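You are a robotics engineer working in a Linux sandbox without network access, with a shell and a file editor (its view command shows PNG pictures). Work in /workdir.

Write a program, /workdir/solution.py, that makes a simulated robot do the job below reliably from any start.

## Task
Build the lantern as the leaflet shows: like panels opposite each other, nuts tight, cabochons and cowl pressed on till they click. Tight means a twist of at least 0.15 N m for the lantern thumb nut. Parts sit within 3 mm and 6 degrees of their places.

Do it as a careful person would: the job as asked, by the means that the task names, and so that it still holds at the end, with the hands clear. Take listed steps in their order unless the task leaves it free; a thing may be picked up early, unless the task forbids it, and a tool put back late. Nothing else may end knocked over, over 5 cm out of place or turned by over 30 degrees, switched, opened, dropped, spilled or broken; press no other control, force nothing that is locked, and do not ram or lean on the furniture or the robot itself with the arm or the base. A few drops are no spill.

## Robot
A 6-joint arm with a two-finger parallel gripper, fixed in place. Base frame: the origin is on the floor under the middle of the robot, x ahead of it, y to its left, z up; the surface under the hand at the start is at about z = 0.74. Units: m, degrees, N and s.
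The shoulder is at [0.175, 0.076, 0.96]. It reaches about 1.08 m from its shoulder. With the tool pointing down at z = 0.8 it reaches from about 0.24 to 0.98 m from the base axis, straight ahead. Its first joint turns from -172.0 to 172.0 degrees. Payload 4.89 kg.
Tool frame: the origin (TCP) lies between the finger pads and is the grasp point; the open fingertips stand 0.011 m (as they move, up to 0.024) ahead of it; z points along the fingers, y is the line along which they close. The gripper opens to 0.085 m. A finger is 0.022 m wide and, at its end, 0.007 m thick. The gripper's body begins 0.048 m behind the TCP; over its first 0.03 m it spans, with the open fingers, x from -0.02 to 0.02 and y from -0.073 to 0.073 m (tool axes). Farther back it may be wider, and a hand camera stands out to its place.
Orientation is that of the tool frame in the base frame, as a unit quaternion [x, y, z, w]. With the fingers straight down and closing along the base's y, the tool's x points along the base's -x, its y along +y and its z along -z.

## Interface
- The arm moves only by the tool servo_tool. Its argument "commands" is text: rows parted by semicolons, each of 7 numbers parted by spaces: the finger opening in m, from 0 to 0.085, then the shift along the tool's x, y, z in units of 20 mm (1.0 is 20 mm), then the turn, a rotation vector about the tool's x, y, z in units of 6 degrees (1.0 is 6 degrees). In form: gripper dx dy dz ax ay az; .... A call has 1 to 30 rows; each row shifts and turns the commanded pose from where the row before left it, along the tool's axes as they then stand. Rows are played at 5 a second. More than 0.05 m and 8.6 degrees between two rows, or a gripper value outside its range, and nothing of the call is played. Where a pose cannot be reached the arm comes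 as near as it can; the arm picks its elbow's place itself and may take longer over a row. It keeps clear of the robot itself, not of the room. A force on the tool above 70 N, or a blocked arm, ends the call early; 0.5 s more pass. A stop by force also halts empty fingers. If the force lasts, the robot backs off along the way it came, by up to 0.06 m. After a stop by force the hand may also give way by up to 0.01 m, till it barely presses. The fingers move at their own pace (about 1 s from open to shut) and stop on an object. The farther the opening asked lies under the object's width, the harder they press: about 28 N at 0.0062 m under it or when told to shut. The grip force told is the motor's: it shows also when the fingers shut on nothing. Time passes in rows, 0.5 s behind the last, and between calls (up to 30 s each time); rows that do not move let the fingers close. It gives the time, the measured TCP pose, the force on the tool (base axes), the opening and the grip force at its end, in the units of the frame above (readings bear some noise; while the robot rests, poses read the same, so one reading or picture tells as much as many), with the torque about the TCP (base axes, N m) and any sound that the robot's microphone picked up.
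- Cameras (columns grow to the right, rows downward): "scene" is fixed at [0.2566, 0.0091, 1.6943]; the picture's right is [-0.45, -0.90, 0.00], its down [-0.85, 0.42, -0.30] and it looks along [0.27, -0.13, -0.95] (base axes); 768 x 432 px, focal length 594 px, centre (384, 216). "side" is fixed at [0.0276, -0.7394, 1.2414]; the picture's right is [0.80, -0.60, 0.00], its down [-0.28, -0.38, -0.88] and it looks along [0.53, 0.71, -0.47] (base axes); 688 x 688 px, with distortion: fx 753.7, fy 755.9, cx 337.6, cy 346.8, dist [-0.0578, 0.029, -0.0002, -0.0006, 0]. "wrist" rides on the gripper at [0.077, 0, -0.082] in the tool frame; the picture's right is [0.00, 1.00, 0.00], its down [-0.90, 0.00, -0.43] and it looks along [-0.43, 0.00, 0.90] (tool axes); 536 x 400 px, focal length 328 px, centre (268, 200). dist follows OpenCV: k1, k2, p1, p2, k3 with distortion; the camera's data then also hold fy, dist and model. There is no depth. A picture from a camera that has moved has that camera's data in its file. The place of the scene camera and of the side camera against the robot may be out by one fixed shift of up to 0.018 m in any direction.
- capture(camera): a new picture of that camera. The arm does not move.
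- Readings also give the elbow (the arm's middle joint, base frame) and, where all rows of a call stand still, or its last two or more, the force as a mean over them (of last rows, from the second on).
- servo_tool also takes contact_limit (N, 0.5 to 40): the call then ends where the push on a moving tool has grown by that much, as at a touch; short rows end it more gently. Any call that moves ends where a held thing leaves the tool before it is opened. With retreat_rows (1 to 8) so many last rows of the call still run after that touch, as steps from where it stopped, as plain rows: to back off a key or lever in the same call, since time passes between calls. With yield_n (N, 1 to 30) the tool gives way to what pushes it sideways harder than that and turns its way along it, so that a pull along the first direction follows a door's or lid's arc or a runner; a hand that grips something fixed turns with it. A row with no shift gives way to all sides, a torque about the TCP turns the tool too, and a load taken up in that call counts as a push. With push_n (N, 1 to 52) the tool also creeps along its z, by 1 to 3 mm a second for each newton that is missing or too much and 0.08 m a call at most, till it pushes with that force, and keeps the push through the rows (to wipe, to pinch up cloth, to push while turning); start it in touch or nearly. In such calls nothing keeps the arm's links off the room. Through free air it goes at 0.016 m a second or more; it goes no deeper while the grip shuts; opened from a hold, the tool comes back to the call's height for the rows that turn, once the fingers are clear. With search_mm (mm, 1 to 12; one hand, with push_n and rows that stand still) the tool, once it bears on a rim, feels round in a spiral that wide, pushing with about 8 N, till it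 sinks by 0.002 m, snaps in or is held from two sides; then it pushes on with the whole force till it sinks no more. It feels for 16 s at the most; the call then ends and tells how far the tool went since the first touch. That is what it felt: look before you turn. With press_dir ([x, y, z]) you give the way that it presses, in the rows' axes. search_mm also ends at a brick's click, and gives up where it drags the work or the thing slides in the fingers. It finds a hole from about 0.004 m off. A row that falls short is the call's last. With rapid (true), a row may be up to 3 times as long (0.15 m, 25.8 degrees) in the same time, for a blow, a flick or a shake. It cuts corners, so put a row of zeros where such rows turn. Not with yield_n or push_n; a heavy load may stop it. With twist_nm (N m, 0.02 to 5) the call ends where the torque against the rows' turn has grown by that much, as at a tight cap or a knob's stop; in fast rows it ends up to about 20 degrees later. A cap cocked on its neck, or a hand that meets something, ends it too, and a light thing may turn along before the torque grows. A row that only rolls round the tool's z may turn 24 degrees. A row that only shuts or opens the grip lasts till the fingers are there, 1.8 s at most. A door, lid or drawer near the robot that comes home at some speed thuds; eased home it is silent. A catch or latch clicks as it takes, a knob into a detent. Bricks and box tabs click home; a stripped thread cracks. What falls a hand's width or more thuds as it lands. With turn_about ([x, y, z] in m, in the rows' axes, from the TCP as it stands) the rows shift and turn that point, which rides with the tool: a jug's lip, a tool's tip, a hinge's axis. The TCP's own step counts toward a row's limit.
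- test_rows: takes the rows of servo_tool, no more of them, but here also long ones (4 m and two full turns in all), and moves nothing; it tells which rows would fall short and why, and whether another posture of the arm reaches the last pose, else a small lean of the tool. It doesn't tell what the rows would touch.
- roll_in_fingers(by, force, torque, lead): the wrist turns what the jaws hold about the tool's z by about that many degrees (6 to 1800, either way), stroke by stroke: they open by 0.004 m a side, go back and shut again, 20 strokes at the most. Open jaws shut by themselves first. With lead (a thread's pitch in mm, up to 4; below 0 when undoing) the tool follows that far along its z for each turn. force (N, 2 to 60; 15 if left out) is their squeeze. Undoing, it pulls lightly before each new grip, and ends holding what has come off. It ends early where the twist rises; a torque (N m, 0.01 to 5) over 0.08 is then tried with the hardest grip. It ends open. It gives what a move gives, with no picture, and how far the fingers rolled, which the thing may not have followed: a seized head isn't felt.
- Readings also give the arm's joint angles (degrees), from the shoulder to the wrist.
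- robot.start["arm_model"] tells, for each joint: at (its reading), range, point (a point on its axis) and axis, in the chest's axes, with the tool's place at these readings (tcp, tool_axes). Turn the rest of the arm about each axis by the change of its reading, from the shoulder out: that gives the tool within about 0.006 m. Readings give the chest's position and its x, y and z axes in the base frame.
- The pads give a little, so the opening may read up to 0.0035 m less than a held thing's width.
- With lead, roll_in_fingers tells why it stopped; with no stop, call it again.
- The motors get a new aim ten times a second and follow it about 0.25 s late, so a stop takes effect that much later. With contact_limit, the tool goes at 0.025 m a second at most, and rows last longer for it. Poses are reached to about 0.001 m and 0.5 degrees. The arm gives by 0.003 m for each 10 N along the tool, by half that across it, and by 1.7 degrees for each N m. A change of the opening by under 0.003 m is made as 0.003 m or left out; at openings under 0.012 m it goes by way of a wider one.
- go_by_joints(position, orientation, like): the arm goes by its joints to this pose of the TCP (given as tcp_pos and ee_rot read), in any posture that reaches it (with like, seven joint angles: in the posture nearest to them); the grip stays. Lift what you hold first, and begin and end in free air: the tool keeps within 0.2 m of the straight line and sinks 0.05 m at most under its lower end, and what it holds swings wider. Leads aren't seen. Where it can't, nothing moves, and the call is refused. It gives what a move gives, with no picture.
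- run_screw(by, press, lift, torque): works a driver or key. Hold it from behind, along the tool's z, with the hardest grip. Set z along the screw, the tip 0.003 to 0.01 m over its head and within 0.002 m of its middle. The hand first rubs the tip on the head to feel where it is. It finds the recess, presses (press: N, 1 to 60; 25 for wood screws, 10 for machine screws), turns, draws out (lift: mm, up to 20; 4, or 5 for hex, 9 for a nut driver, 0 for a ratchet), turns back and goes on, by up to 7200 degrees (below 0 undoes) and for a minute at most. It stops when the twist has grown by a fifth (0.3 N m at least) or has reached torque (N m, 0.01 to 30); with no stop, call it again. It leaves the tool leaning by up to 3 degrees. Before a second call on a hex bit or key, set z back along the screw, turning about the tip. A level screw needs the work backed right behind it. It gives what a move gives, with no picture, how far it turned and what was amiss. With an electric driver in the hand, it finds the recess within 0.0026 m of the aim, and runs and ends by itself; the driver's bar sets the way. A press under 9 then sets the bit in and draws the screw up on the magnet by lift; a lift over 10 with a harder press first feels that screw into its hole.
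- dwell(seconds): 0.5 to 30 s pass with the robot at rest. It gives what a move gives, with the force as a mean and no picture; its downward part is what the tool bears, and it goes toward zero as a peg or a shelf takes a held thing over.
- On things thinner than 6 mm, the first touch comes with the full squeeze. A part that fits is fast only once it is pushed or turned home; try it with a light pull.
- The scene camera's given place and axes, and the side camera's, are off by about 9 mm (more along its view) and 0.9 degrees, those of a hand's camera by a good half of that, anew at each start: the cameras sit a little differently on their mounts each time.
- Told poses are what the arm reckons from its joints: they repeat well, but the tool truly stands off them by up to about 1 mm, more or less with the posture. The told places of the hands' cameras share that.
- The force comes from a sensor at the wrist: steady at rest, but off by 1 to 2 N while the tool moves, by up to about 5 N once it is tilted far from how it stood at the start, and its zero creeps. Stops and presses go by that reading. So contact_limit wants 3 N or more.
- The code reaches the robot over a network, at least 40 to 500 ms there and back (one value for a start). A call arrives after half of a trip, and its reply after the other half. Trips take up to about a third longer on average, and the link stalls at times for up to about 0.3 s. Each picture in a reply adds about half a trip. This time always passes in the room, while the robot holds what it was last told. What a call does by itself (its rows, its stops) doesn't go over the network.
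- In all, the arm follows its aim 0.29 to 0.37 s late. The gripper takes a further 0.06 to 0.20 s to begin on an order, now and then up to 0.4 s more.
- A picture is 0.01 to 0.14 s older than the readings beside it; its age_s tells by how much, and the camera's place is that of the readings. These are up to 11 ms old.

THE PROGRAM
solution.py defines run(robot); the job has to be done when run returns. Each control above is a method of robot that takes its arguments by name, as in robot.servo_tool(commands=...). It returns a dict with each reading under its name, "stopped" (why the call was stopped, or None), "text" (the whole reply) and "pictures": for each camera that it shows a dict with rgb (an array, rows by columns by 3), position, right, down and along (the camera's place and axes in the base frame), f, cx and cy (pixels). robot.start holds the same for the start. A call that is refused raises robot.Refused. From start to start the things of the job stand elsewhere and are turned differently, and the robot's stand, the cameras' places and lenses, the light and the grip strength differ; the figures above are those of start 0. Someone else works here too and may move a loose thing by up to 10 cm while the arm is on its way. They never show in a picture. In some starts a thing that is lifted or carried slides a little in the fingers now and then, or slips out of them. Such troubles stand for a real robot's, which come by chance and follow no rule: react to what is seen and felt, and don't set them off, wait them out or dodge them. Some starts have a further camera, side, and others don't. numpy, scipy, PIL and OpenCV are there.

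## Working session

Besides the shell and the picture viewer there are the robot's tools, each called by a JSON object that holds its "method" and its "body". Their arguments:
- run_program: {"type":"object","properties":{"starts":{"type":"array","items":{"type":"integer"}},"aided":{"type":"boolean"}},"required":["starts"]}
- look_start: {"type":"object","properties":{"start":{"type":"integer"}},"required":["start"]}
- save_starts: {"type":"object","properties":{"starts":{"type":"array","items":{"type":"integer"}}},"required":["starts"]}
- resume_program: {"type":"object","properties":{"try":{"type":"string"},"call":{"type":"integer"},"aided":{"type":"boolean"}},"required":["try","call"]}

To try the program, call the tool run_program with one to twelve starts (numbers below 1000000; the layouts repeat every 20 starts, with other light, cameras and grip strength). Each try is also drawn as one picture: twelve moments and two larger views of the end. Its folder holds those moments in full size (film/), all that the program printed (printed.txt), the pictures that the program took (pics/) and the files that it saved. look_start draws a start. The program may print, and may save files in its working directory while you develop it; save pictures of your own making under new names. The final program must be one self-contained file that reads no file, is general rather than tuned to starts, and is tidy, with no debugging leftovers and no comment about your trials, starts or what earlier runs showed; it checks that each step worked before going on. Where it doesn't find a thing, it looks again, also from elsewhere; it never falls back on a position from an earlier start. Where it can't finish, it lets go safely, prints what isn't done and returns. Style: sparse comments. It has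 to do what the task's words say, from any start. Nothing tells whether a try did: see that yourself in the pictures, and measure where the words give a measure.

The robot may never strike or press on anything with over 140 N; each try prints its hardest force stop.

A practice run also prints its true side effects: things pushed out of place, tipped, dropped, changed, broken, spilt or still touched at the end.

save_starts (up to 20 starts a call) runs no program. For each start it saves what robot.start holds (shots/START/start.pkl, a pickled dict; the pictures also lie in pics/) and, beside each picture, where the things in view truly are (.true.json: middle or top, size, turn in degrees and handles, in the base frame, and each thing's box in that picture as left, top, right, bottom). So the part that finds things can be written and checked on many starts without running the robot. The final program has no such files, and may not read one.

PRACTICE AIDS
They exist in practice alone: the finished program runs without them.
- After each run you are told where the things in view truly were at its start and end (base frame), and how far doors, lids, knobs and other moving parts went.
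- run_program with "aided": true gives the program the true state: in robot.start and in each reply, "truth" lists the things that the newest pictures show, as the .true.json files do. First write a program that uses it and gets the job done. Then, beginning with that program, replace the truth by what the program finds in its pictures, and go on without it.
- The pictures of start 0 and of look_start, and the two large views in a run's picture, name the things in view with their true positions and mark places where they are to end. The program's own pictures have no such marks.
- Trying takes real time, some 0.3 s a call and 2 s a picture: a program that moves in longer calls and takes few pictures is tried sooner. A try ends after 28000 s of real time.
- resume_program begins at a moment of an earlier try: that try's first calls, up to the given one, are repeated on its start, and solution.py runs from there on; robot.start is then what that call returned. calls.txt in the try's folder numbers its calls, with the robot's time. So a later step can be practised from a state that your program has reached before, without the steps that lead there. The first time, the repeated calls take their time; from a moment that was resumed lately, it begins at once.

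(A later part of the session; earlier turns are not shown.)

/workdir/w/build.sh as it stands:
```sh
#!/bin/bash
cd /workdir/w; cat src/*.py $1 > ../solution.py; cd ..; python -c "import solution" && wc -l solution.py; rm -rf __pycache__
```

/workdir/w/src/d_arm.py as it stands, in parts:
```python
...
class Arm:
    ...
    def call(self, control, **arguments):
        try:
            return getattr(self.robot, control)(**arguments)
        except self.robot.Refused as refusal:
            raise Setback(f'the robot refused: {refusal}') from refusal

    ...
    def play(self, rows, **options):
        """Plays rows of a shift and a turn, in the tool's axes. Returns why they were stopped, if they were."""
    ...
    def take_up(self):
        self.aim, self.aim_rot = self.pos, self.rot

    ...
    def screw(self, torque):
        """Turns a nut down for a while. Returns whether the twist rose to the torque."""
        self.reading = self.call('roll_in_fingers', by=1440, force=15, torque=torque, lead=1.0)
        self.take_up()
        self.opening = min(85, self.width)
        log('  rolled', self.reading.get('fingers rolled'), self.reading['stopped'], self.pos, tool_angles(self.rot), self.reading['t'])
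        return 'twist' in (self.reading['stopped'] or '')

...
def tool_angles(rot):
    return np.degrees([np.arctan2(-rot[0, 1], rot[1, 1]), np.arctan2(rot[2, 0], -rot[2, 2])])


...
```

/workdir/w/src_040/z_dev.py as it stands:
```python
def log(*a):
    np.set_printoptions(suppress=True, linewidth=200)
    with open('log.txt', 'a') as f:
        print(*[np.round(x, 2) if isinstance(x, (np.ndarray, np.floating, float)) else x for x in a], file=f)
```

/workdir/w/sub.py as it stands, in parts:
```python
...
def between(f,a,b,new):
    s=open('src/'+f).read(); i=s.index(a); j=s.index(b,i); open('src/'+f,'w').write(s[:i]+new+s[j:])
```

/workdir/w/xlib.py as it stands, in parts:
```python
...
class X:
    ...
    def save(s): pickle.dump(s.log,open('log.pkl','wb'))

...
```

```bash
cd /workdir/w; export OMP_NUM_THREADS=1 OPENBLAS_NUM_THREADS=1; cat > /tmp/p.py <<'EOF'
exec(open('sub.py').read())
between('d_arm.py', '    def screw(self, torque):', '    def pull_up', '''    def screw(self, torque):
        """Turns a nut down for a while and unwinds the wrist. Returns whether the twist rose to the torque."""
        self.reading = self.call('roll_in_fingers', by=1440, force=15, torque=torque, lead=1.0)
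        stopped, joints = self.reading['stopped'] or '', self.reading['joint angles']
        log('  rolled', self.reading.get('fingers rolled'), stopped, self.pos, tool_angles(self.rot), self.reading['t'])
        self.opening = min(85, self.width)
        self.play([np.r_[0, 0, 0, 0, 0, (joints[0] - joints[-1]) / 10]] * 10 + [np.zeros(6)])
        self.take_up()
        return 'twist' in stopped

''')
EOF
python /tmp/p.py; cat src/b_vision.py
```

```text
# ---------------------------------------------------------------- the hand

CAMERA_AT = np.array([77.0, 0.0, -82.0])
CAMERA_ALONG = np.array([-0.43, 0.0, 0.903])
DOWN = np.diag([-1.0, 1.0, -1.0])


def tip_reach(opening):
    """How far the fingertips stand ahead of the TCP; they swing on a parallelogram."""
    return np.sqrt(57.5 ** 2 - (opening / 2 - 5.5) ** 2) - 33


def tool(yaw, tilt=0):
    """The tool's axes; a tilt over 0 raises the camera's side."""
    return turn('z', yaw) @ DOWN @ turn('y', tilt)


def finger_corners(inner, outer):
    tip, y = tip_reach(inner), outer / 2
    parts = [(11, [(inner / 2, tip), (y + 7.5, tip), (y + 7.5, tip - 46), (inner / 2, tip - 46)]),
             (9, [(y + 6, tip - 13), (y + 9, tip - 15), (y + 14, tip - 38), (y + 6, tip - 46)]),
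             (19, [(y + 4, tip - 48), (y + 20, tip - 40), (y + 27, tip - 46), (73, -48), (73, -80), (y + 4, -80)])]
    return [np.array([(x, side * y, z) for x in (-half, half) for y, z in outline])
            for half, outline in parts for side in (1, -1)]


@cache
def fingers(opening):
    return Shape('black', [Solid(c) for c in finger_corners(opening, opening)])


@cache
def swept_hand(inner, outer):
    """The room that the hand takes up as it comes in along its z and closes from outer to inner."""
    solids = [Solid(np.vstack([c, c - 60 * UP])) for c in finger_corners(inner, outer)]
    return Shape('black', solids + [box(20, 73, -110, -48), lathe((62, -330), (62, -120), (40, -72), n=12),
                                    block((30, 100), (-32, 32), (-130, -62))])


def clearance(hand, things):
    gaps = [50]
    for thing in things:
        if norm(thing.middle - hand.middle) < thing.shape.reach + hand.shape.reach:
            gaps.append(hand.distance(thing.world(thing.shape.skin)).min())
            gaps.append(thing.distance(hand.world(hand.shape.corners)).min())
    return min(gaps)


# ---------------------------------------------------------------- pictures

TABLE_GREEN = np.array([60, 76, 64])


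def white_balance(views):
    """The gains that give the table its usual green."""
    pixels = np.vstack([cv2.blur(view.rgb, (8, 8))[::8, ::8].reshape(-1, 3) for view in views])
    r, g, b = pixels.T
    table = pixels[(g > 0.96 * r) & (g > 0.9 * b) & (g > 25) & (g < 130)]
    gains = TABLE_GREEN / np.median(table, axis=0) if len(table) else np.ones(3)
    return (gains / gains[1]) ** 0.9


def colour_classes(rgb, gains):
    rgb = cv2.GaussianBlur(rgb, (0, 0), 0.7)
    r, g, b = np.moveaxis(rgb * gains + 6, 2, 0)
    red, blue, light = np.log(r / g), np.log(b / g), np.maximum(np.maximum(r, g), b)
    dark, glare = light < 42, rgb[..., 0] > 230
    copper = ~dark & ((red > 0.26 - 0.12 * blue) | (glare & (red > 0.1) & (red > -0.7 * blue)))
    brass = ~dark & ~copper & (((red > 0.05) & ((blue < -1.25) | (0.9 * g - b > 38))) | (glare & (blue < -0.12)))
    green = (red < -0.08) & (blue < 0.05) & (light > 20)
    classes = dict(copper=copper, brass=brass, metal=brass | copper, green=green, black=dark & ~green,
                   white=(light > 70) & (red > -0.08) & (red < 0.19) & (abs(blue) < 0.24),
                   blue=(blue > 0.2) & (red < -0.1) & (b > 28),
                   wood=~dark & ~copper & ~brass & (red > 0.08) & (blue < -0.24))
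    return {name: mask.astype(np.uint8) for name, mask in classes.items()}


def sample(image, uv, how=cv2.INTER_LINEAR):
    uv = np.asarray(uv, np.float32)
    if not uv.size:
        return np.zeros(uv.shape[:-1] + image.shape[2:], image.dtype)
    flat = uv.reshape(-1, uv.shape[-2], 2)
    return cv2.remap(image, flat, None, how).reshape(uv.shape[:-1] + image.shape[2:])


class View:
    """A wrist picture. mount corrects the camera's told place (mm) and axes (degrees), gains its colour cast."""

    def __init__(self, picture, mount, gains, hand):
        self.mount, self.gains, self.hand = mount, gains, hand
        self.told_eye = 1000 * np.array(picture['position'])
        self.told_axes = Rotation.from_matrix(np.array([picture[k] for k in ('right', 'down', 'along')]).T).as_matrix()
        self.focal = picture['f']
        self.centre = np.array([picture['cx'], picture['cy']]) - 0.5
        self.rgb = np.asarray(picture['rgb'], np.float32)
        self.size = np.array(self.rgb.shape[1::-1])
        self.tone = 16 * np.sqrt(cv2.GaussianBlur(self.rgb, (0, 0), 0.6) + 12)
        gx, gy = (cv2.Sobel(self.tone, -1, *order, scale=1 / 8) for order in ((1, 0), (0, 1)))
        xx, yy, xy = (cv2.GaussianBlur(p.sum(2), (0, 0), 0.6) for p in (gx * gx, gy * gy, gx * gy))
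        self.grain = np.dstack([xx - yy, 2 * xy]) / (xx + yy + 30)[..., None]

    @cached_property
    def colours(self):
        return colour_classes(self.rgb, self.gains)

    def camera(self, mount=None):
        mount = self.mount if mount is None else mount
        return self.told_eye + self.told_axes @ mount[:3], self.told_axes @ twist(mount[3:])

    def project(self, points, mount=None):
        eye, axes = self.camera(mount)
        q = (points - eye) @ axes
        return self.centre + self.focal * q[..., :2] / q[..., 2:].clip(1)

    def shows(self, points, others=()):
        uv, eye = self.project(points), self.camera()[0]
        shown = ((uv > 3) & (uv < self.size - 4)).all(1)
        for other in (self.hand, *others):
            ray = eye - points[shown]
            if (norm(np.cross(ray, other.middle - points[shown])) < other.shape.reach * norm(ray)).any():
                shown[shown] = ~other.hides(points[shown], eye, 0.4)
        return shown

    def edges_of(self, thing, others=()):
        """The thing's visible edge points, with their pixels and their normals in the picture."""
        points, tangents = thing.outline(self.camera()[0])
        uv = self.project(points)
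        keep = np.unique((uv // 2.5) @ [1, 4096], return_index=True)[1]
        keep = keep[self.shows(points[keep], others)]
        points, uv = points[keep], uv[keep]
        along = self.project(points + 0.1 * tangents[keep]) - uv
        return points, uv, along[:, ::-1] * [1, -1] / (norm(along)[:, None] + 1e-9)

    def without(self, things):
        """The view with the edges of these things left out."""
        free, view = np.ones(self.size[::-1], np.uint8), copy(self)
        for thing in things:
            u, v = self.edges_of(thing)[1].round().astype(int).T
            free[v, u] = 0
        view.grain = self.grain * cv2.erode(free, np.ones((5, 5), np.uint8))[..., None]
        return view

    def agreement(self, uv, normals):
        """How well the picture's edges at uv run across the normals, from -1 to 1."""
        nx, ny = normals.T
        return (sample(self.grain, uv) * np.column_stack([nx * nx - ny * ny, 2 * nx * ny])).sum(-1)

    def nearest_edges(self, uv, normals, reach):
        steps = np.arange(-reach - 1, reach + 1.01, 0.25)
        line = uv[:, None] + steps[:, None] * normals[:, None]
        along = normals[:, None, ::-1] * [1, -1]
        profile = sum(sample(self.tone, line + k * along, cv2.INTER_CUBIC) for k in (-1, 0, 1)) / 3
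        rise, steps = norm(profile[:, 6:] - profile[:, :-6]), steps[4:-4]
        peak = (rise[:, 1:-1] >= rise[:, :-2]) & (rise[:, 1:-1] > rise[:, 2:])
        merit = peak * rise[:, 1:-1] * np.exp(-0.5 * (steps / reach) ** 2)
        best = merit.argmax(1)
        return uv + steps[best, None] * normals, merit.max(1) > 5


# ---------------------------------------------------------------- fitting

def refine(thing, views, others, slack, reaches=(2.5, 1.5, 1.2), mount=None):
    """Lays the thing's edges on the pictures' edges.

    slack is how far the pose may be out: shifts along and turns about the base frame's axes, 0 for fixed.
    If the cameras' mount is given, it is fitted too, in place.
    """
    slack = np.concatenate([slack, np.zeros(6) if mount is None else [8, 8, 8, 1, 1, 1]])
    free, x = slack > 0, np.zeros(12)
    first_mount = views[0].mount.copy()

    def posed(x):
        rot = twist(x[3:6])
        return thing.at(thing.middle + x[:3] + rot @ (thing.pos - thing.middle), rot @ thing.rot)

    def misses(values):
        y = np.zeros(12)
        y[free] = values
        now = posed(y)
        return np.concatenate([((view.project(now.world(points), first_mount + y[6:]) - found) * normals).sum(1)
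                               for view, points, found, normals in matches])

    for reach in reaches:
        now, matches = posed(x), []
        for view in views:
            points, uv, normals = view.edges_of(now, others)
            if len(points):
                found, good = view.nearest_edges(uv, normals, reach)
                matches.append((view, now.local(points[good]), found[good], normals[good]))
        if sum(len(m[1]) for m in matches) < 12:
            break
        values = x[free]
        slopes = np.column_stack([misses(values + 0.01 * e) for e in np.eye(len(values))])
        miss = misses(values)
        slopes, step = (slopes - miss[:, None]) / 0.01, np.zeros(len(values))
        for _ in range(6):
            weighted = slopes.T / (1 + ((miss + slopes @ step) / (0.3 * reach)) ** 2)
            step = -np.linalg.solve(weighted @ slopes + np.diag(2 / slack[free] ** 2),
                                    weighted @ miss + 2 * values / slack[free] ** 2)
        x[free] = values + step
        if mount is not None:
            mount[:] = first_mount + x[6:]
    return posed(x)


def scan(thing, views, others, shifts):
    """Scores the thing at each of the shifts: its edges' agreement, its share of the right colour, the points used."""
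    edges, colour, count, inside_count = np.zeros(len(shifts)), np.zeros(len(shifts)), 0, 0
    for view in views:
        points, _, normals = view.edges_of(thing, others)
        stride = 1 + len(points) * len(shifts) // 150000
        if len(points):
            edges += stride * view.agreement(view.project(points[::stride] + shifts[:, None]), normals[::stride]).sum(1)
            count += len(points)
        inside = thing.world(thing.shape.inside)
        inside = inside[view.shows(inside, others)]
        if len(inside):
            colour += sample(view.colours[thing.shape.colour], view.project(inside + shifts[:, None]),
                             cv2.INTER_NEAREST).sum(1)
            inside_count += len(inside)
    return edges / (count + 10), colour / (inside_count + 1), count


def merit(edges, colour):
    return edges * np.minimum(1, 0.2 + 1.1 * colour)


def score(thing, views, others):
    edges, colour, _ = scan(thing, views, others, np.zeros((1, 3)))
    return merit(edges, colour)[0]


def has_own_edges(thing, views, others):
    """Whether two of the views show edges of the thing that the other things don't account for."""
    return sum(score(thing, [view.without(others)], others) > 0.25 for view in views) > 1


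def grid(reach, step):
    a = np.arange(-round(reach / step), round(reach / step) + 1) * step
    shifts = np.stack(np.meshgrid(a, a, [0.0]), -1).reshape(-1, 3)
    return shifts[norm(shifts) <= reach + 1e-6]


def best_of(guesses, views, others, shifts, keep=1):
    """The best few of the guesses, each at its best shift."""
    ranked = []
    for guess in guesses:
        merits = merit(*scan(guess, views, others, shifts)[:2])
        ranked.append((merits.max(), guess.at(guess.pos + shifts[merits.argmax()])))
    return [thing for _, thing in sorted(ranked, key=lambda r: -r[0])[:keep]]


def calibrate(base, views):
    """Fits the camera's mount to views of the base from several sides. Returns the base's pose."""
    mount, marks, sightings = views[0].mount, base.shape.corners[::5], []
    for view in views:
        if view.shows(base.world(marks)).mean() > 0.7:
            guess = best_of([base.at(base.pos, turn('z', a) @ base.rot) for a in (-1.5, 0, 1.5)], [view], [], grid(36, 1.5))[0]
            seen = refine(guess, [view], [], [3, 3, 10, 1, 1, 1], (8, 6, 4, 2.5, 1.5))
            if score(seen, [view], []) > 0.3:
                sightings.append((view, view.project(seen.world(marks))))

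    def misses(x):
        points = base.at(base.pos + x[:3], turn('z', x[3]) @ base.rot).world(marks)
        return np.concatenate([(v.project(points, x[4:]) - uv).ravel() for v, uv in sightings] + [x[4:7] / 2, x[7:] * 4])

    x = least_squares(misses, np.r_[0, 0, 0, 0, mount], loss='soft_l1').x
    mount[:] = x[4:]
    base = base.at(base.pos + x[:3], turn('z', x[3]) @ base.rot)
    return refine(base, views, [], [2, 2, 2, 0, 0, 1], (2.5, 1.5, 1.2, 1.2, 1.2), mount)
```

```bash
cd /workdir/w; cat src/c_find.py
```

```text
# ---------------------------------------------------------------- finding things

CELL = 2.0
FIELD = np.stack(np.meshgrid(np.arange(160, 1000, CELL), np.arange(-860, 560, CELL), indexing='ij'), -1)
SHOULDER = np.array([60.0, 0.0, 960.0])
IN_REACH = norm(FIELD - SHOULDER[:2]) < 1000
BODY = 345  # how near to the base axis the hand can work

# Per kind: the height and the radius at which its colour shows best, and the tilts at which it can come to rest.
LOOKS = {'base': (0, 55, ()), 'roof': (2, 50, ()), 'cowl': (15, 22, (125,)), 'cup': (10, 19, (30, 90, 180)),
         'light': (14, 16, (90,)), 'nut': (11, 10, (42, 90, 180)), 'cabochon': (11, 6, (90, 135, 180)),
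         'post': (70, 8, (90,)), 'panel': (35, 24, (90,))}
TALL = ('post', 'panel')
TABLE = Shape('green', [block((0, 1500), (-900, 900), (-50, 0))])
SURE, LIKELY = 0.47, 0.36


def cell_of(xy):
    index = ((xy - FIELD[0, 0]) / CELL).round().astype(int).clip(0, np.array(FIELD.shape[:2]) - 1)
    return index[..., 0], index[..., 1]


def footprint(things, above):
    """A map of the cells under the things that rise above a height."""
    mask = np.zeros(FIELD.shape[:2], np.uint8)
    for corners in (thing.world(solid.corners) for thing in things for solid in thing.shape.solids):
        if corners[:, 2].max() > above:
            cells = ((corners[:, :2] - FIELD[0, 0]) / CELL).round().astype(np.int32)
            cv2.fillConvexPoly(mask, cv2.convexHull(cells[:, ::-1].copy()), 1)
    return mask > 0


def depth_in(mask):
    return CELL * cv2.distanceTransform(np.pad(mask.astype(np.uint8), 1), cv2.DIST_L2, 5)[1:-1, 1:-1]


def coverage(views, colour, z, covered=()):
    """A map of the level z: the share of the views that show the colour at each cell."""
    points = np.dstack([FIELD, np.full(FIELD.shape[:2], z)])
    hits, seen = np.zeros((2, *FIELD.shape[:2]), np.float32)
    for view in views:
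        free = np.ones(view.size[::-1], np.uint8)
        for thing in (view.hand, *covered):
            for solid in thing.shape.solids:
                uv = view.project(thing.world(solid.corners)).clip(-5000, 5000)
                cv2.fillConvexPoly(free, cv2.convexHull(uv.round().astype(np.int32)), 0)
        free, uv = cv2.erode(free, np.ones((5, 5), np.uint8)), view.project(points)
        hits += sample(view.colours[colour] * free, uv, cv2.INTER_NEAREST)
        seen += sample(free, uv, cv2.INTER_NEAREST)
    return hits / (seen + 0.2)


def disc(radius):
    a = np.arange(-int(radius / CELL), int(radius / CELL) + 1) * CELL
    return (np.hypot(*np.meshgrid(a, a)) <= radius).astype(np.uint8)


def spots(cover, radius, most):
    """The places where the map holds a patch of about that radius, best first."""
    inner, outer = (cv2.filter2D(cover, -1, disc(r) / disc(r).sum()) for r in (radius, 1.6 * radius + 4))
    response = inner - outer
    places = []
    while len(places) < most and response.max() > 0.07:
        places.append(FIELD[np.unravel_index(response.argmax(), response.shape)])
        response[norm(FIELD - places[-1]) < 1.3 * radius + 3] = 0
    return places


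def without_large(cover, size):
    """The map without the patches that are longer than size."""
    _, labels, boxes, _ = cv2.connectedComponentsWithStats((cover > 0.5).astype(np.uint8))
    large = np.r_[False, CELL * boxes[1:, 2:4].max(1) > size][labels]
    return cover * (1 - cv2.dilate(large.astype(np.uint8), disc(10)))


def outlines(mask, opening):
    mask = cv2.morphologyEx(mask.astype(np.uint8), cv2.MORPH_OPEN, disc(opening))
    contours = cv2.findContours(mask, cv2.RETR_EXTERNAL, cv2.CHAIN_APPROX_SIMPLE)[0]
    return [FIELD[c[:, 0, 1], c[:, 0, 0]].astype(np.float32) for c in sorted(contours, key=cv2.contourArea, reverse=True)]


def slab(sides, thickness):
    return Shape('wood', [block((sides[0], -sides[2]), (sides[1], -sides[3]), (-thickness, 0))])


def fit_tray(box, table, thickness, views, covered):
    """Draws each side of a rough box in to its edge."""
    middle, size, angle = box
    sides = np.tile(size, 2) / 2
    tray = Thing('tray', [*middle, table + thickness], turn('z', angle), slab(sides, thickness))
    for steps in (np.arange(-8, 4.1, 1), np.arange(-1.5, 1.6, 0.5)):
        for side in np.eye(4):
            guesses = [Thing('tray', tray.pos, tray.rot, slab(sides + step * side, thickness)) for step in steps]
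            sides = sides + steps[np.argmax([score(guess, views, covered) for guess in guesses])] * side
        tray.shape = slab(sides, thickness)
        tray = refine(tray, views, covered, [1, 1, 0, 0, 0, 1])
    return tray


def find_trays(views, table, covered):
    trays = []
    for outline in outlines(coverage(views, 'wood', table + TRAY, covered) > 0.55, 4):
        box = _, size, _ = cv2.minAreaRect(outline)
        if 150 < min(size) and max(size) < 340 and cv2.contourArea(outline) > 0.45 * size[0] * size[1]:
            fits = [fit_tray(box, table, thickness, views, covered) for thickness in (TRAY, RACK)]
            trays.append(max(fits, key=lambda tray: score(tray, views, covered)))
    return trays


def find_leaflet(views, table):
    """The leaflet, as a wedge that leans back from the near edge of its white."""
    for outline in outlines(coverage(views, 'white', table) > 0.5, 4)[:1]:
        hull = cv2.approxPolyDP(cv2.convexHull(outline), 4, True)[:, 0].astype(float)
        feet = [(a, b) for a, b in zip(hull, np.roll(hull, 1, 0)) if abs(b[1] - a[1]) > 200]
        if feet:
            a, b = sorted(min(feet, key=lambda f: f[0][0] + f[1][0]), key=lambda p: p[1])
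            half = max(215, norm(b - a) / 2)
            wedge = Solid([(x, y, z) for y in (-half, half) for x, z in ((0, 0), (190, 0), (148, 260))])
            yaw = np.degrees(np.arctan2(a[0] - b[0], b[1] - a[1]))
            return [Thing('leaflet', [*(a + b) / 2, table], turn('z', yaw), Shape('white', [wedge]))]
    return []


def resting(kind, xy, rot, level):
    thing = Thing(kind, [0, 0, 0], rot)
    return thing.at([*(xy - thing.middle[:2]), level - thing.bottom])


def foot_towards(part, point):
    """A toppled post or panel looks alike at both ends; its foot is taken to be the end nearer to point."""
    other = part.spun('x', 180)
    return other if part.kind in TALL and part.tilt > 50 and norm(other.pos - point) < norm(part.pos - point) else part


def metal_of(panel, views, others):
    counts = {'brass': 0, 'copper': 0}
    for view in views:
        inside = panel.world(panel.shape.inside)
        uv = view.project(inside[view.shows(inside, others)])
        for metal in counts:
            counts[metal] += int(sample(view.colours[metal], uv, cv2.INTER_NEAREST).sum())
    return max(counts, key=counts.get)


def clutter(points, views, others):
    """The share of the points that every view of them shows against something other than bare table or tray."""
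    seen, bare = np.zeros((2, len(points)), bool)
    for view in views:
        shown = view.shows(points, others)
        seen |= shown
        bare |= shown & (sample(view.colours['wood'] | view.colours['green'], view.project(points), cv2.INTER_NEAREST) > 0)
    return (seen & ~bare).mean()


class Bench:
    """What is known of the table and of the things on it."""

    def __init__(self):
        self.table = 740.0
        self.base = None
        self.fitted = []
        self.loose = []
        self.trays = []
        self.scenery = []
        self.elbow_room = None
        self.front = None

    def top(self):
        """The table top. Till its front edge has been looked for, it is taken to reach back past the robot."""
        x, yaw = self.front or (-400, 0)
        return Thing('table', [x, 0, self.table], turn('z', yaw), TABLE)

    def lantern(self):
        return [self.base] + [part.carried_by(self.base.pos, self.base.rot) for part in self.fitted] if self.base else []

    def whole(self):
        """The lantern as it stands now, as one thing."""
        solids = [s.moved(part) for part in self.fitted for s in part.shape.solids]
        marks = [moved_edges(m, part) for part in self.fitted for m in part.shape.marks]
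        return Thing('base', self.base.pos, self.base.rot,
                     Shape('brass', self.base.shape.solids + solids, self.base.shape.marks + marks))

    def others(self, than=None):
        return [t for t in self.lantern() + self.loose + self.trays if t is not than]

    def level(self, xy):
        """The height of what a thing at xy would stand on."""
        tops = [(t, t.pos[2] + 2 * (t.kind == 'roof')) for t in self.others()
                if t.kind in ('tray', 'base', 'roof') and t.tilt < 5]
        return max([z for t, z in tops if t.distance(np.array([[*xy, z - 1]]))[0] < 0] + [self.table])

    def standing(self, kind, xy):
        """The upright poses of a thing at xy: in its socket on a tray, or free."""
        poses = []
        if kind in ('cup', 'post', 'panel') and self.trays:
            rack = min(self.trays, key=lambda t: norm(t.pos[:2] - xy))
            poses += [resting(kind, xy, turn('z', a) @ rack.rot, self.table + SOCKET_FLOOR) for a in (0, 90)]
        if kind not in ('cup', 'panel'):
            yaws = {'roof': range(0, 90, 4), 'post': range(0, 90, 10)}.get(kind, [0])
            poses += [resting(kind, xy, turn('z', a), self.level(xy)) for a in yaws]
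        return poses

    def lying(self, kind, xy):
        """The poses of a thing at xy that leans or has tipped over."""
        if kind in TALL:
            rots = [turn('z', a) @ turn('x', tilt) for a in range(0, 360, 8) for tilt in range(2, 91, 8)]
            # A panel can also stick askew in a slot.
            rots += [pose.rot @ turn('x', tilt) @ turn('y', spin) for pose in self.standing(kind, xy) if kind == 'panel'
                     for tilt in (-5, 0, 5) for spin in range(-42, 43, 6)]
            return [resting(kind, xy, rot, self.table + z) for rot in rots for z in (2, RACK - 2)]
        return [resting(kind, xy, turn('z', a) @ turn('x', tilt), self.level(xy))
                for tilt in LOOKS[kind][2] for a in range(0, 360, 360 if tilt == 180 else 15)]

    def settle(self, thing, views, others, reaches=(2.5, 1.5, 1.2)):
        """Refines a pose in the ways in which such a thing is free to lie."""
        slack = np.array([2, 2, 0.5, 0, 0, 3.0 * (thing.kind in ('base', 'roof', 'post', 'panel'))])
        if not thing.upright and thing.tilt < 172:
            slack[2:] = 3, 6, 6, 10
        elif thing.kind == 'panel':
            slack[3:5] = 0.2 + 3 * abs(thing.rot[:2, 0])
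        return refine(thing, views, others, slack, reaches)

    def way_up(self, thing, views, others):
        """Settles the near ties: a fallen panel is almost square, and a nut's boss shows only faintly."""
        if thing.kind == 'panel' and not thing.upright:
            poses = [self.settle(thing.spun('y', a), views, others, (4, 2.5, 1.5, 1.2)) for a in (0, 90)]
            best = max(poses, key=lambda pose: score(pose, views, others) - self.is_sunk(pose))
            return best.spun('x', 180 * (best.tilt > 90))
        if thing.kind != 'nut' or 8 < thing.tilt < 172:
            return thing
        poses = [resting('nut', thing.middle[:2], turn('y', tilt), thing.bottom) for tilt in (0, 180)]
        upright, flipped = (self.settle(best_of([p], views, others, grid(3, 0.6))[0], views, others) for p in poses)
        log('  way up', round(score(upright, views, others) - score(flipped, views, others), 2))
        return upright if score(upright, views, others) - score(flipped, views, others) > 0.12 else flipped

    def is_sunk(self, panel):
        """Whether a panel's pose reaches into the table or the base or, if it lies, into a tray."""
        grounds = [t for t in self.others() if t.kind == 'base' or t.kind == 'tray' and abs(panel.rot[2, 1]) > 0.75]
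        points = panel.world(panel.shape.skin)
        return panel.bottom < self.table - 4 or any(t.distance(points).min() < -4 for t in grounds)

    def identify(self, kind, xy, views, others, reach, tipped=True):
        """The pose of a thing of that kind near xy that best explains the views, and its score."""
        views = [v for v in views if v.shows(np.array([[*xy, self.table + 20]]))[0]]
        best, best_score = None, 0
        # Many things look like a post or a panel from one side.
        for poses in (self.standing, self.lying)[:1 + tipped] if len(views) > (kind in TALL) else []:
            wide = tipped and kind in TALL
            for guess in best_of(poses(kind, xy), views, others, grid(reach, max(1, reach / 7)), 10 if wide else 5):
                thing = self.settle(guess, views, others, (8, 6, 4, 2.5, 1.5, 1.2)[0 if wide else 2:])
                good = score(thing, views, others) + 0.03 * (thing.tilt < 5)
                if good > max(best_score, 0.3) and (
                        kind != 'panel' or has_own_edges(thing, views, others) and not self.is_sunk(thing)):
                    best, best_score = thing, good
            if best_score > 0.62:
                break
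        return best and self.way_up(best, views, others), best_score

    def find_base(self, views):
        best, best_score = None, 0.25
        for xy in spots(coverage(views, 'brass', self.table + PLATE), LOOKS['base'][1], 3):
            guesses = [Thing('base', [*xy, self.table + PLATE], turn('z', a)) for a in range(0, 90, 4)]
            guess = best_of(guesses, views, [], grid(12, 2))[0]
            base = refine(guess, views, [], [4, 4, 8, 0, 0, 3], (6, 4, 2.5, 1.5))
            if score(base, views, []) > best_score:
                best, best_score = base, score(base, views, [])
        return best

    def slots(self, views, most):
        """Where panels seem to stand on the trays. They are too thin to be found by their colour."""
        places, merits = [], []
        steps = np.stack(np.meshgrid(np.arange(-108, 109, 4), np.arange(-130, 131, 1.5), [0]), -1).reshape(-1, 3)
        for tray in self.trays:
            for guess in self.standing('panel', tray.pos[:2]):
                shifts = steps @ guess.rot.T
                merits.extend(merit(*scan(guess, views, [tray], shifts)[:2]))
                places.extend(guess.pos[:2] + shifts[:, :2])
        places, merits, best = np.array(places), np.array(merits), []
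        while len(best) < most and merits.any():
            best.append(places[merits.argmax()])
            merits[norm(places - best[-1]) < 35] = 0
        return best

    def covers(self, kind, views, heights):
        """A map of where the kind's colour shows at any of the heights over the table, apart from known things."""
        colour = SHAPES[kind].colour
        known = [t for t in self.others() + self.scenery
                 if t.kind not in ('tray', 'base', 'roof') or colour in (t.shape.colour, 'metal') and t.kind != 'tray']
        return np.max([coverage(views, colour, self.table + z, known) for z in heights], axis=0) * IN_REACH

    def patches(self, kind, views, most):
        """Where things of the kind seem to be on the table, the trays or the roof."""
        height, radius, _ = LOOKS[kind]
        cover = self.covers(kind, views, (height, height + TRAY))
        places = spots(without_large(cover, 2 * SHAPES[kind].reach + 55), radius, most)
        for roof in (t for t in self.lantern() if t.kind == 'roof'):
            on_top = [t for t in self.lantern() if t.top > roof.pos[2] + 8 and t.kind not in ('base', 'roof')]
            cover = coverage(views, SHAPES[kind].colour, roof.pos[2] + height, on_top)
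            places += spots(cover * (norm(FIELD - roof.pos[:2]) < 75), radius, 3)
        return places

    def toppled(self, kind, views):
        """The middles of the patches that a tall part would make, however it lies or leans."""
        mask, middles = self.covers(kind, views, range(2, 70, 8)) > 0.75, []
        # The wider opening parts a panel from whatever of its colour it touches.
        for middle, size, _ in map(cv2.minAreaRect, outlines(mask, 2) + outlines(mask, 26)):
            if 25 < max(size) < 150 and all(norm(middle - other) > 15 for other in middles):
                middles.append(np.array(middle))
        return middles[:5]

    def sightings(self, kind, views, wanted):
        """Rounds of poses and scores; toppled posts and panels are looked for only if too few stand."""
        places = self.slots(views, 2 * wanted + 3) if kind == 'panel' else self.patches(kind, views, 2 * wanted + 3)
        yield [self.identify(kind, xy, views, self.others(), max(7, LOOKS[kind][1] / 4), kind not in TALL)
               for xy in places]
        if kind in TALL:
            yield [self.identify(kind, xy, views, self.others(), 18) for xy in self.toppled(kind, views)]
        # Over the base, a panel's colour tells nothing.
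        if kind == 'panel':
            yield [self.identify(kind, self.base.world(np.array([x, y, 0]))[:2], views, self.others(), 22)
                   for x, y in ((0, 0), *32 * SIDES)]

    def is_new(self, thing):
        spacing = 60 if thing.kind == 'panel' and thing.upright else max(12, LOOKS[thing.kind][1])
        return all(norm(thing.middle - t.middle) > (spacing if t.kind == thing.kind else 12) for t in self.others())

    def take_stock(self, kind, views, wanted):
        """Adds up to wanted things of that kind to the loose ones. Tipped ones get a closer look before they are taken."""
        for found in self.sightings(kind, views, wanted) if wanted > 0 else []:
            for thing, good in sorted(found, key=lambda f: -f[1]):
                log('  found', kind, thing.pos, round(thing.tilt), round(good, 2), self.is_new(thing)) if good > 0.3 else 0
                if good > LIKELY and (good > SURE or kind not in TALL and 8 < thing.tilt < 172) and self.is_new(thing):
                    thing.metal = metal_of(thing, views, self.others()) if kind == 'panel' else None
                    self.loose.append(thing)
                    wanted -= 1
                    if not wanted:
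                        return

    def map_table(self, views):
        trays = find_trays(views, self.table, self.lantern() + self.scenery)
        if len(trays) >= len(self.trays):
            self.trays = trays
        self.elbow_room = depth_in(coverage(views, 'green', self.table) > 0.45)

    def map_front(self, views):
        bare = coverage(views, 'green', self.table) > 0.45
        self.elbow_room = depth_in(bare | (self.elbow_room > 0))
        bare = cv2.morphologyEx(bare.astype(np.uint8), cv2.MORPH_OPEN, disc(12))
        seen = bare.any(0)
        if seen.sum() > 100:
            slope, x = siegelslopes(FIELD[bare.argmax(0)[seen], 0, 0], FIELD[0, seen, 1])
            self.front = x, -np.degrees(np.arctan(slope))


# ---------------------------------------------------------------- sliding a fallen panel

STRIDE, NOTCH = 4, 7.5
LENGTH, OVERHANG = 83, 28
PRESS_POINTS = np.array([(x, 0, LENGTH / 2 + z) for x in range(-26, 27, 13) for z in range(-28, 29, 14)])


def flat_panel(x, y, yaw, level):
    return resting('panel', np.array([x, y]), turn('z', yaw + 90) @ turn('x', 90), level)


def overhangs(support):
    """The poses (x, y, yaw) of a flat panel with an end out over a side of the support."""
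    for angle in (0, 90, 180, 270):
        rot, corners = support.rot @ turn('z', angle), support.shape.corners @ turn('z', angle)
        for y in np.arange(corners[:, 1].min() + 32, corners[:, 1].max() - 32, 16):
            xy = (support.pos + rot @ [corners[:, 0].max() + OVERHANG - LENGTH / 2, y, 0])[:2]
            if norm(FIELD[cell_of(xy)] - xy) < CELL:
                yield *xy, heading(rot)


def slide_path(start, goals, blocked, footing):
    """The cheapest way over a lattice of poses from start to one of the goals, which are priced, and each step's cost."""
    i, j = cell_of(start[:2])
    lattice = np.s_[i % STRIDE::STRIDE, j % STRIDE::STRIDE]
    around = np.stack(np.meshgrid(*[np.arange(-64, 65, CELL)] * 2, indexing='ij'), -1)
    shapes = [(abs(around @ turn('z', yaw)[:2, :2]) < [45, 43]).all(-1) for yaw in start[2] + np.arange(0, 180, NOTCH)]
    costs = np.array([cv2.filter2D(blocked.astype(np.float32), -1, shape.astype(np.float32))[lattice].clip(0)
                      for shape in shapes]) + 10 * (12 - footing[lattice]).clip(0)
    unit = np.array([STRIDE * CELL, STRIDE * CELL, NOTCH])
    costs, origin = np.moveaxis(costs, 0, -1), np.array([i // STRIDE, j // STRIDE, 0])
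    costs[[0, -1]] = costs[:, [0, -1]] = 1e6

    def node(pose):
        return tuple((origin + ((pose - start) / unit).round().astype(int)) % costs.shape)

    ends = {node(goal): goal for goal in goals}
    to_go = np.full(costs.shape, 1e9)
    for end, goal in ends.items():
        to_go[end] = costs[end] + goals[goal]
    moves = np.array(list(product((-1, 0, 1), repeat=3)))
    for _ in range(130):
        to_go = np.minimum(to_go, costs + grey_erosion(to_go, structure=-norm(moves).reshape(3, 3, 3), mode='wrap'))
    path = [start]
    while node(path[-1]) not in ends and len(path) < 130:
        path.append(path[-1] + unit * min(moves, key=lambda m: to_go[node(path[-1] + unit * m)] + norm(m) + 1e9 * (not m.any())))
    if node(path[-1]) in ends:
        path.append(path[-1] + wrap(ends[node(path[-1])] - path[-1], 180))
    return np.array(path), np.array([costs[node(pose)] for pose in path])
```

View /workdir/start0/pics/000_side.png

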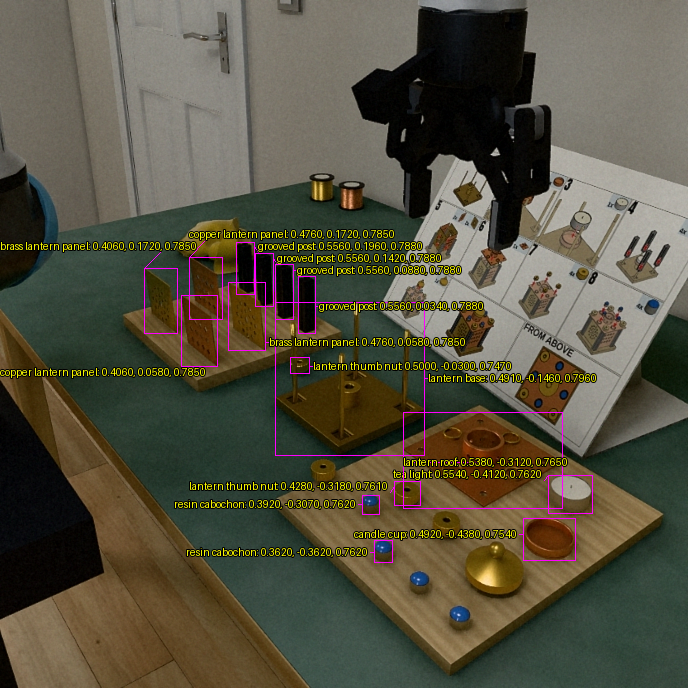

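```bash
cd /workdir; ls; ls runs | head -8; ls runs/001*/ runs/001*/pics | head -50
```

```text
pics
runs
shots
solution.py
start0
w
002_start0
003_start0
004_start0
005_start0
006_start0
007_start0
008_start1
008_start2ls: cannot access 'runs/001*/': No such file or directory
ls: cannot access 'runs/001*/pics': No such file or directory
```

```bash
cd /workdir; ls runs/002_start0/pics | head -30; ls pics | head; python - <<'EOF'
from PIL import Image
import glob
fs=sorted(glob.glob('runs/002_start0/pics/*wrist*.png'))
print(len(fs))
ims=[Image.open(f).convert('RGB').resize((268,200)) for f in fs[:24]]
M=Image.new('RGB',(268*6,200*4))
for i,m in enumerate(ims): M.paste(m,(268*(i%6),200*(i//6)))
M.save('w/a.png')
EOF
```

```text
000_scene.json
000_scene.png
000_side.json
000_side.png
000_wrist.json
000_wrist.png
002_wrist.json
002_wrist.png
005_wrist.json
005_wrist.png
007_wrist.json
007_wrist.png
010_wrist.json
010_wrist.png
012_wrist.json
012_wrist.png
014_wrist.json
014_wrist.png
017_wrist.json
017_wrist.png
019_wrist.json
019_wrist.png
021_wrist.json
021_wrist.png
024_wrist.json
024_wrist.png
11
```

View /workdir/w/a.png

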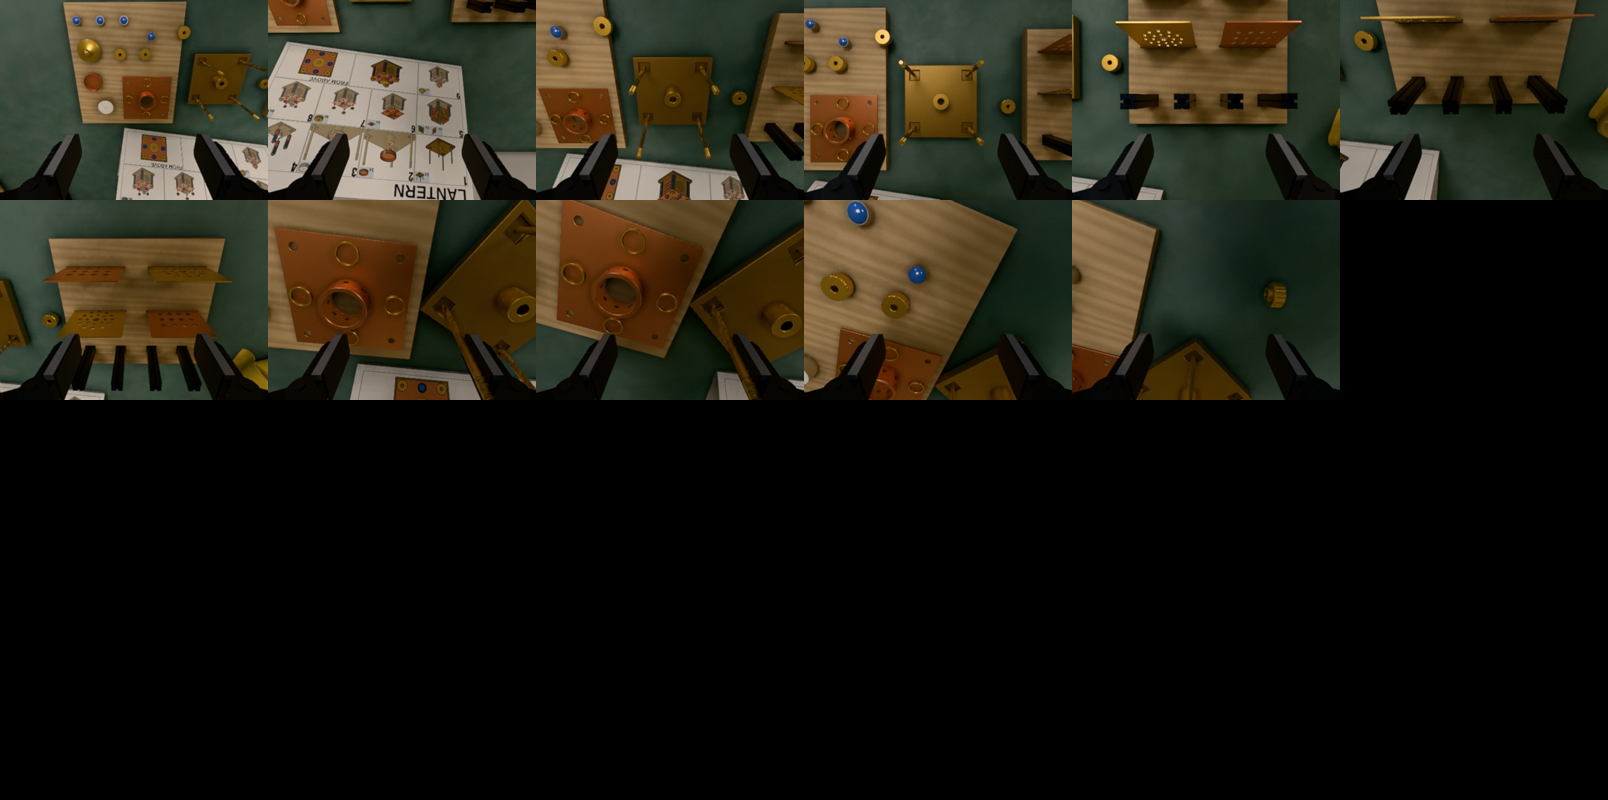

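```bash
cd /workdir; python - <<'EOF'
from PIL import Image
m=Image.open('runs/002_start0/pics/002_wrist.png').convert('RGB').rotate(180).crop((80,0,536,330))
m.resize((m.width*3,m.height*3),Image.LANCZOS).save('w/a.png')
EOF
```

```text
(no output)
```

View /workdir/w/a.png

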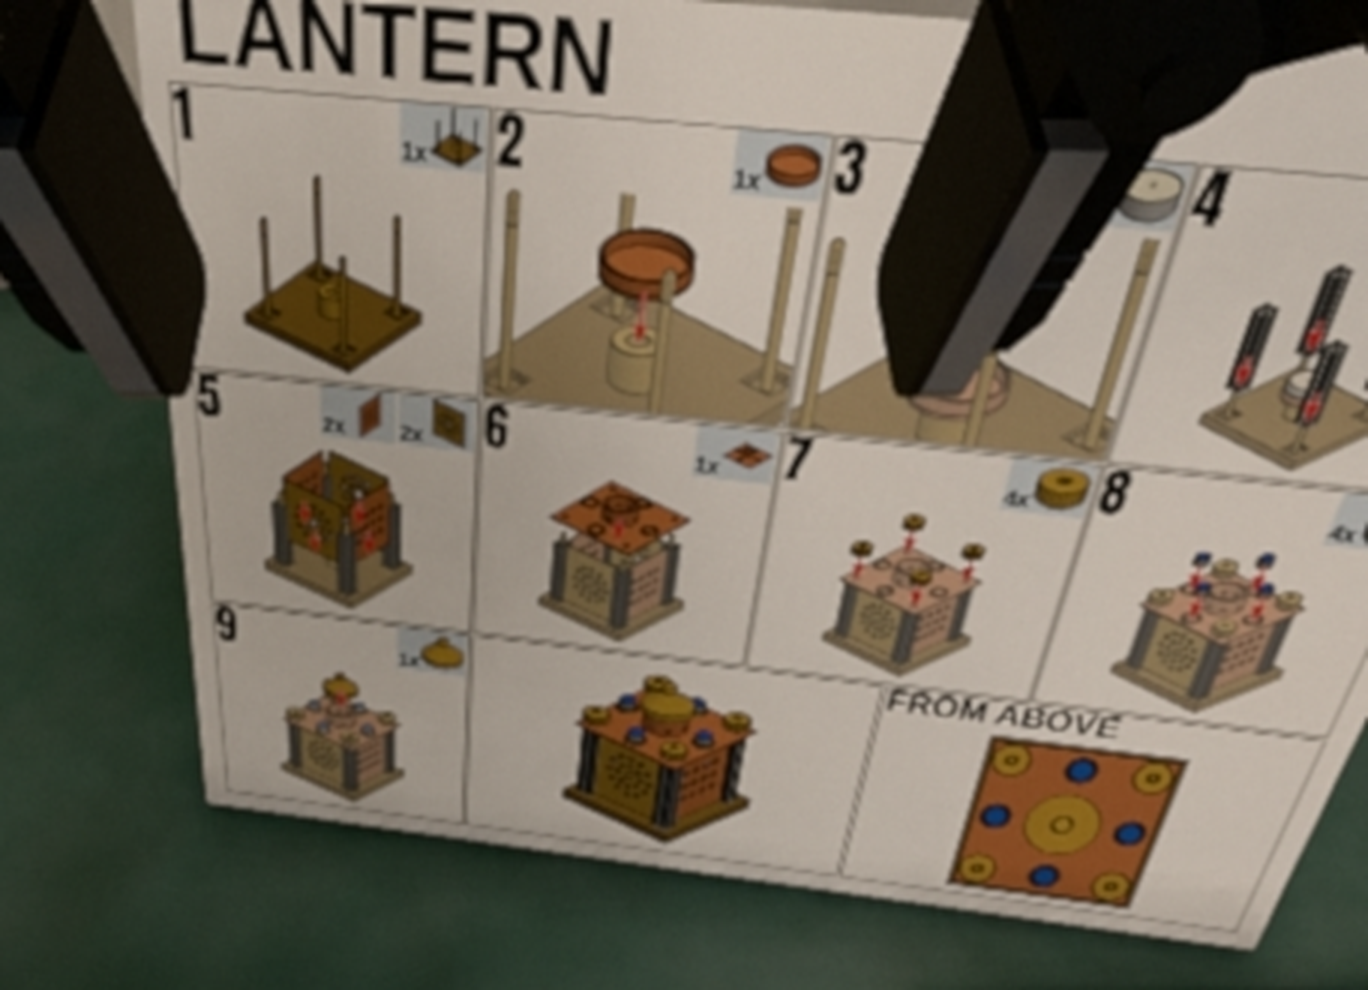

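```bash
cd /workdir/w; export OMP_NUM_THREADS=1 OPENBLAS_NUM_THREADS=1; ./build.sh
```

```text
2006 solution.py
```

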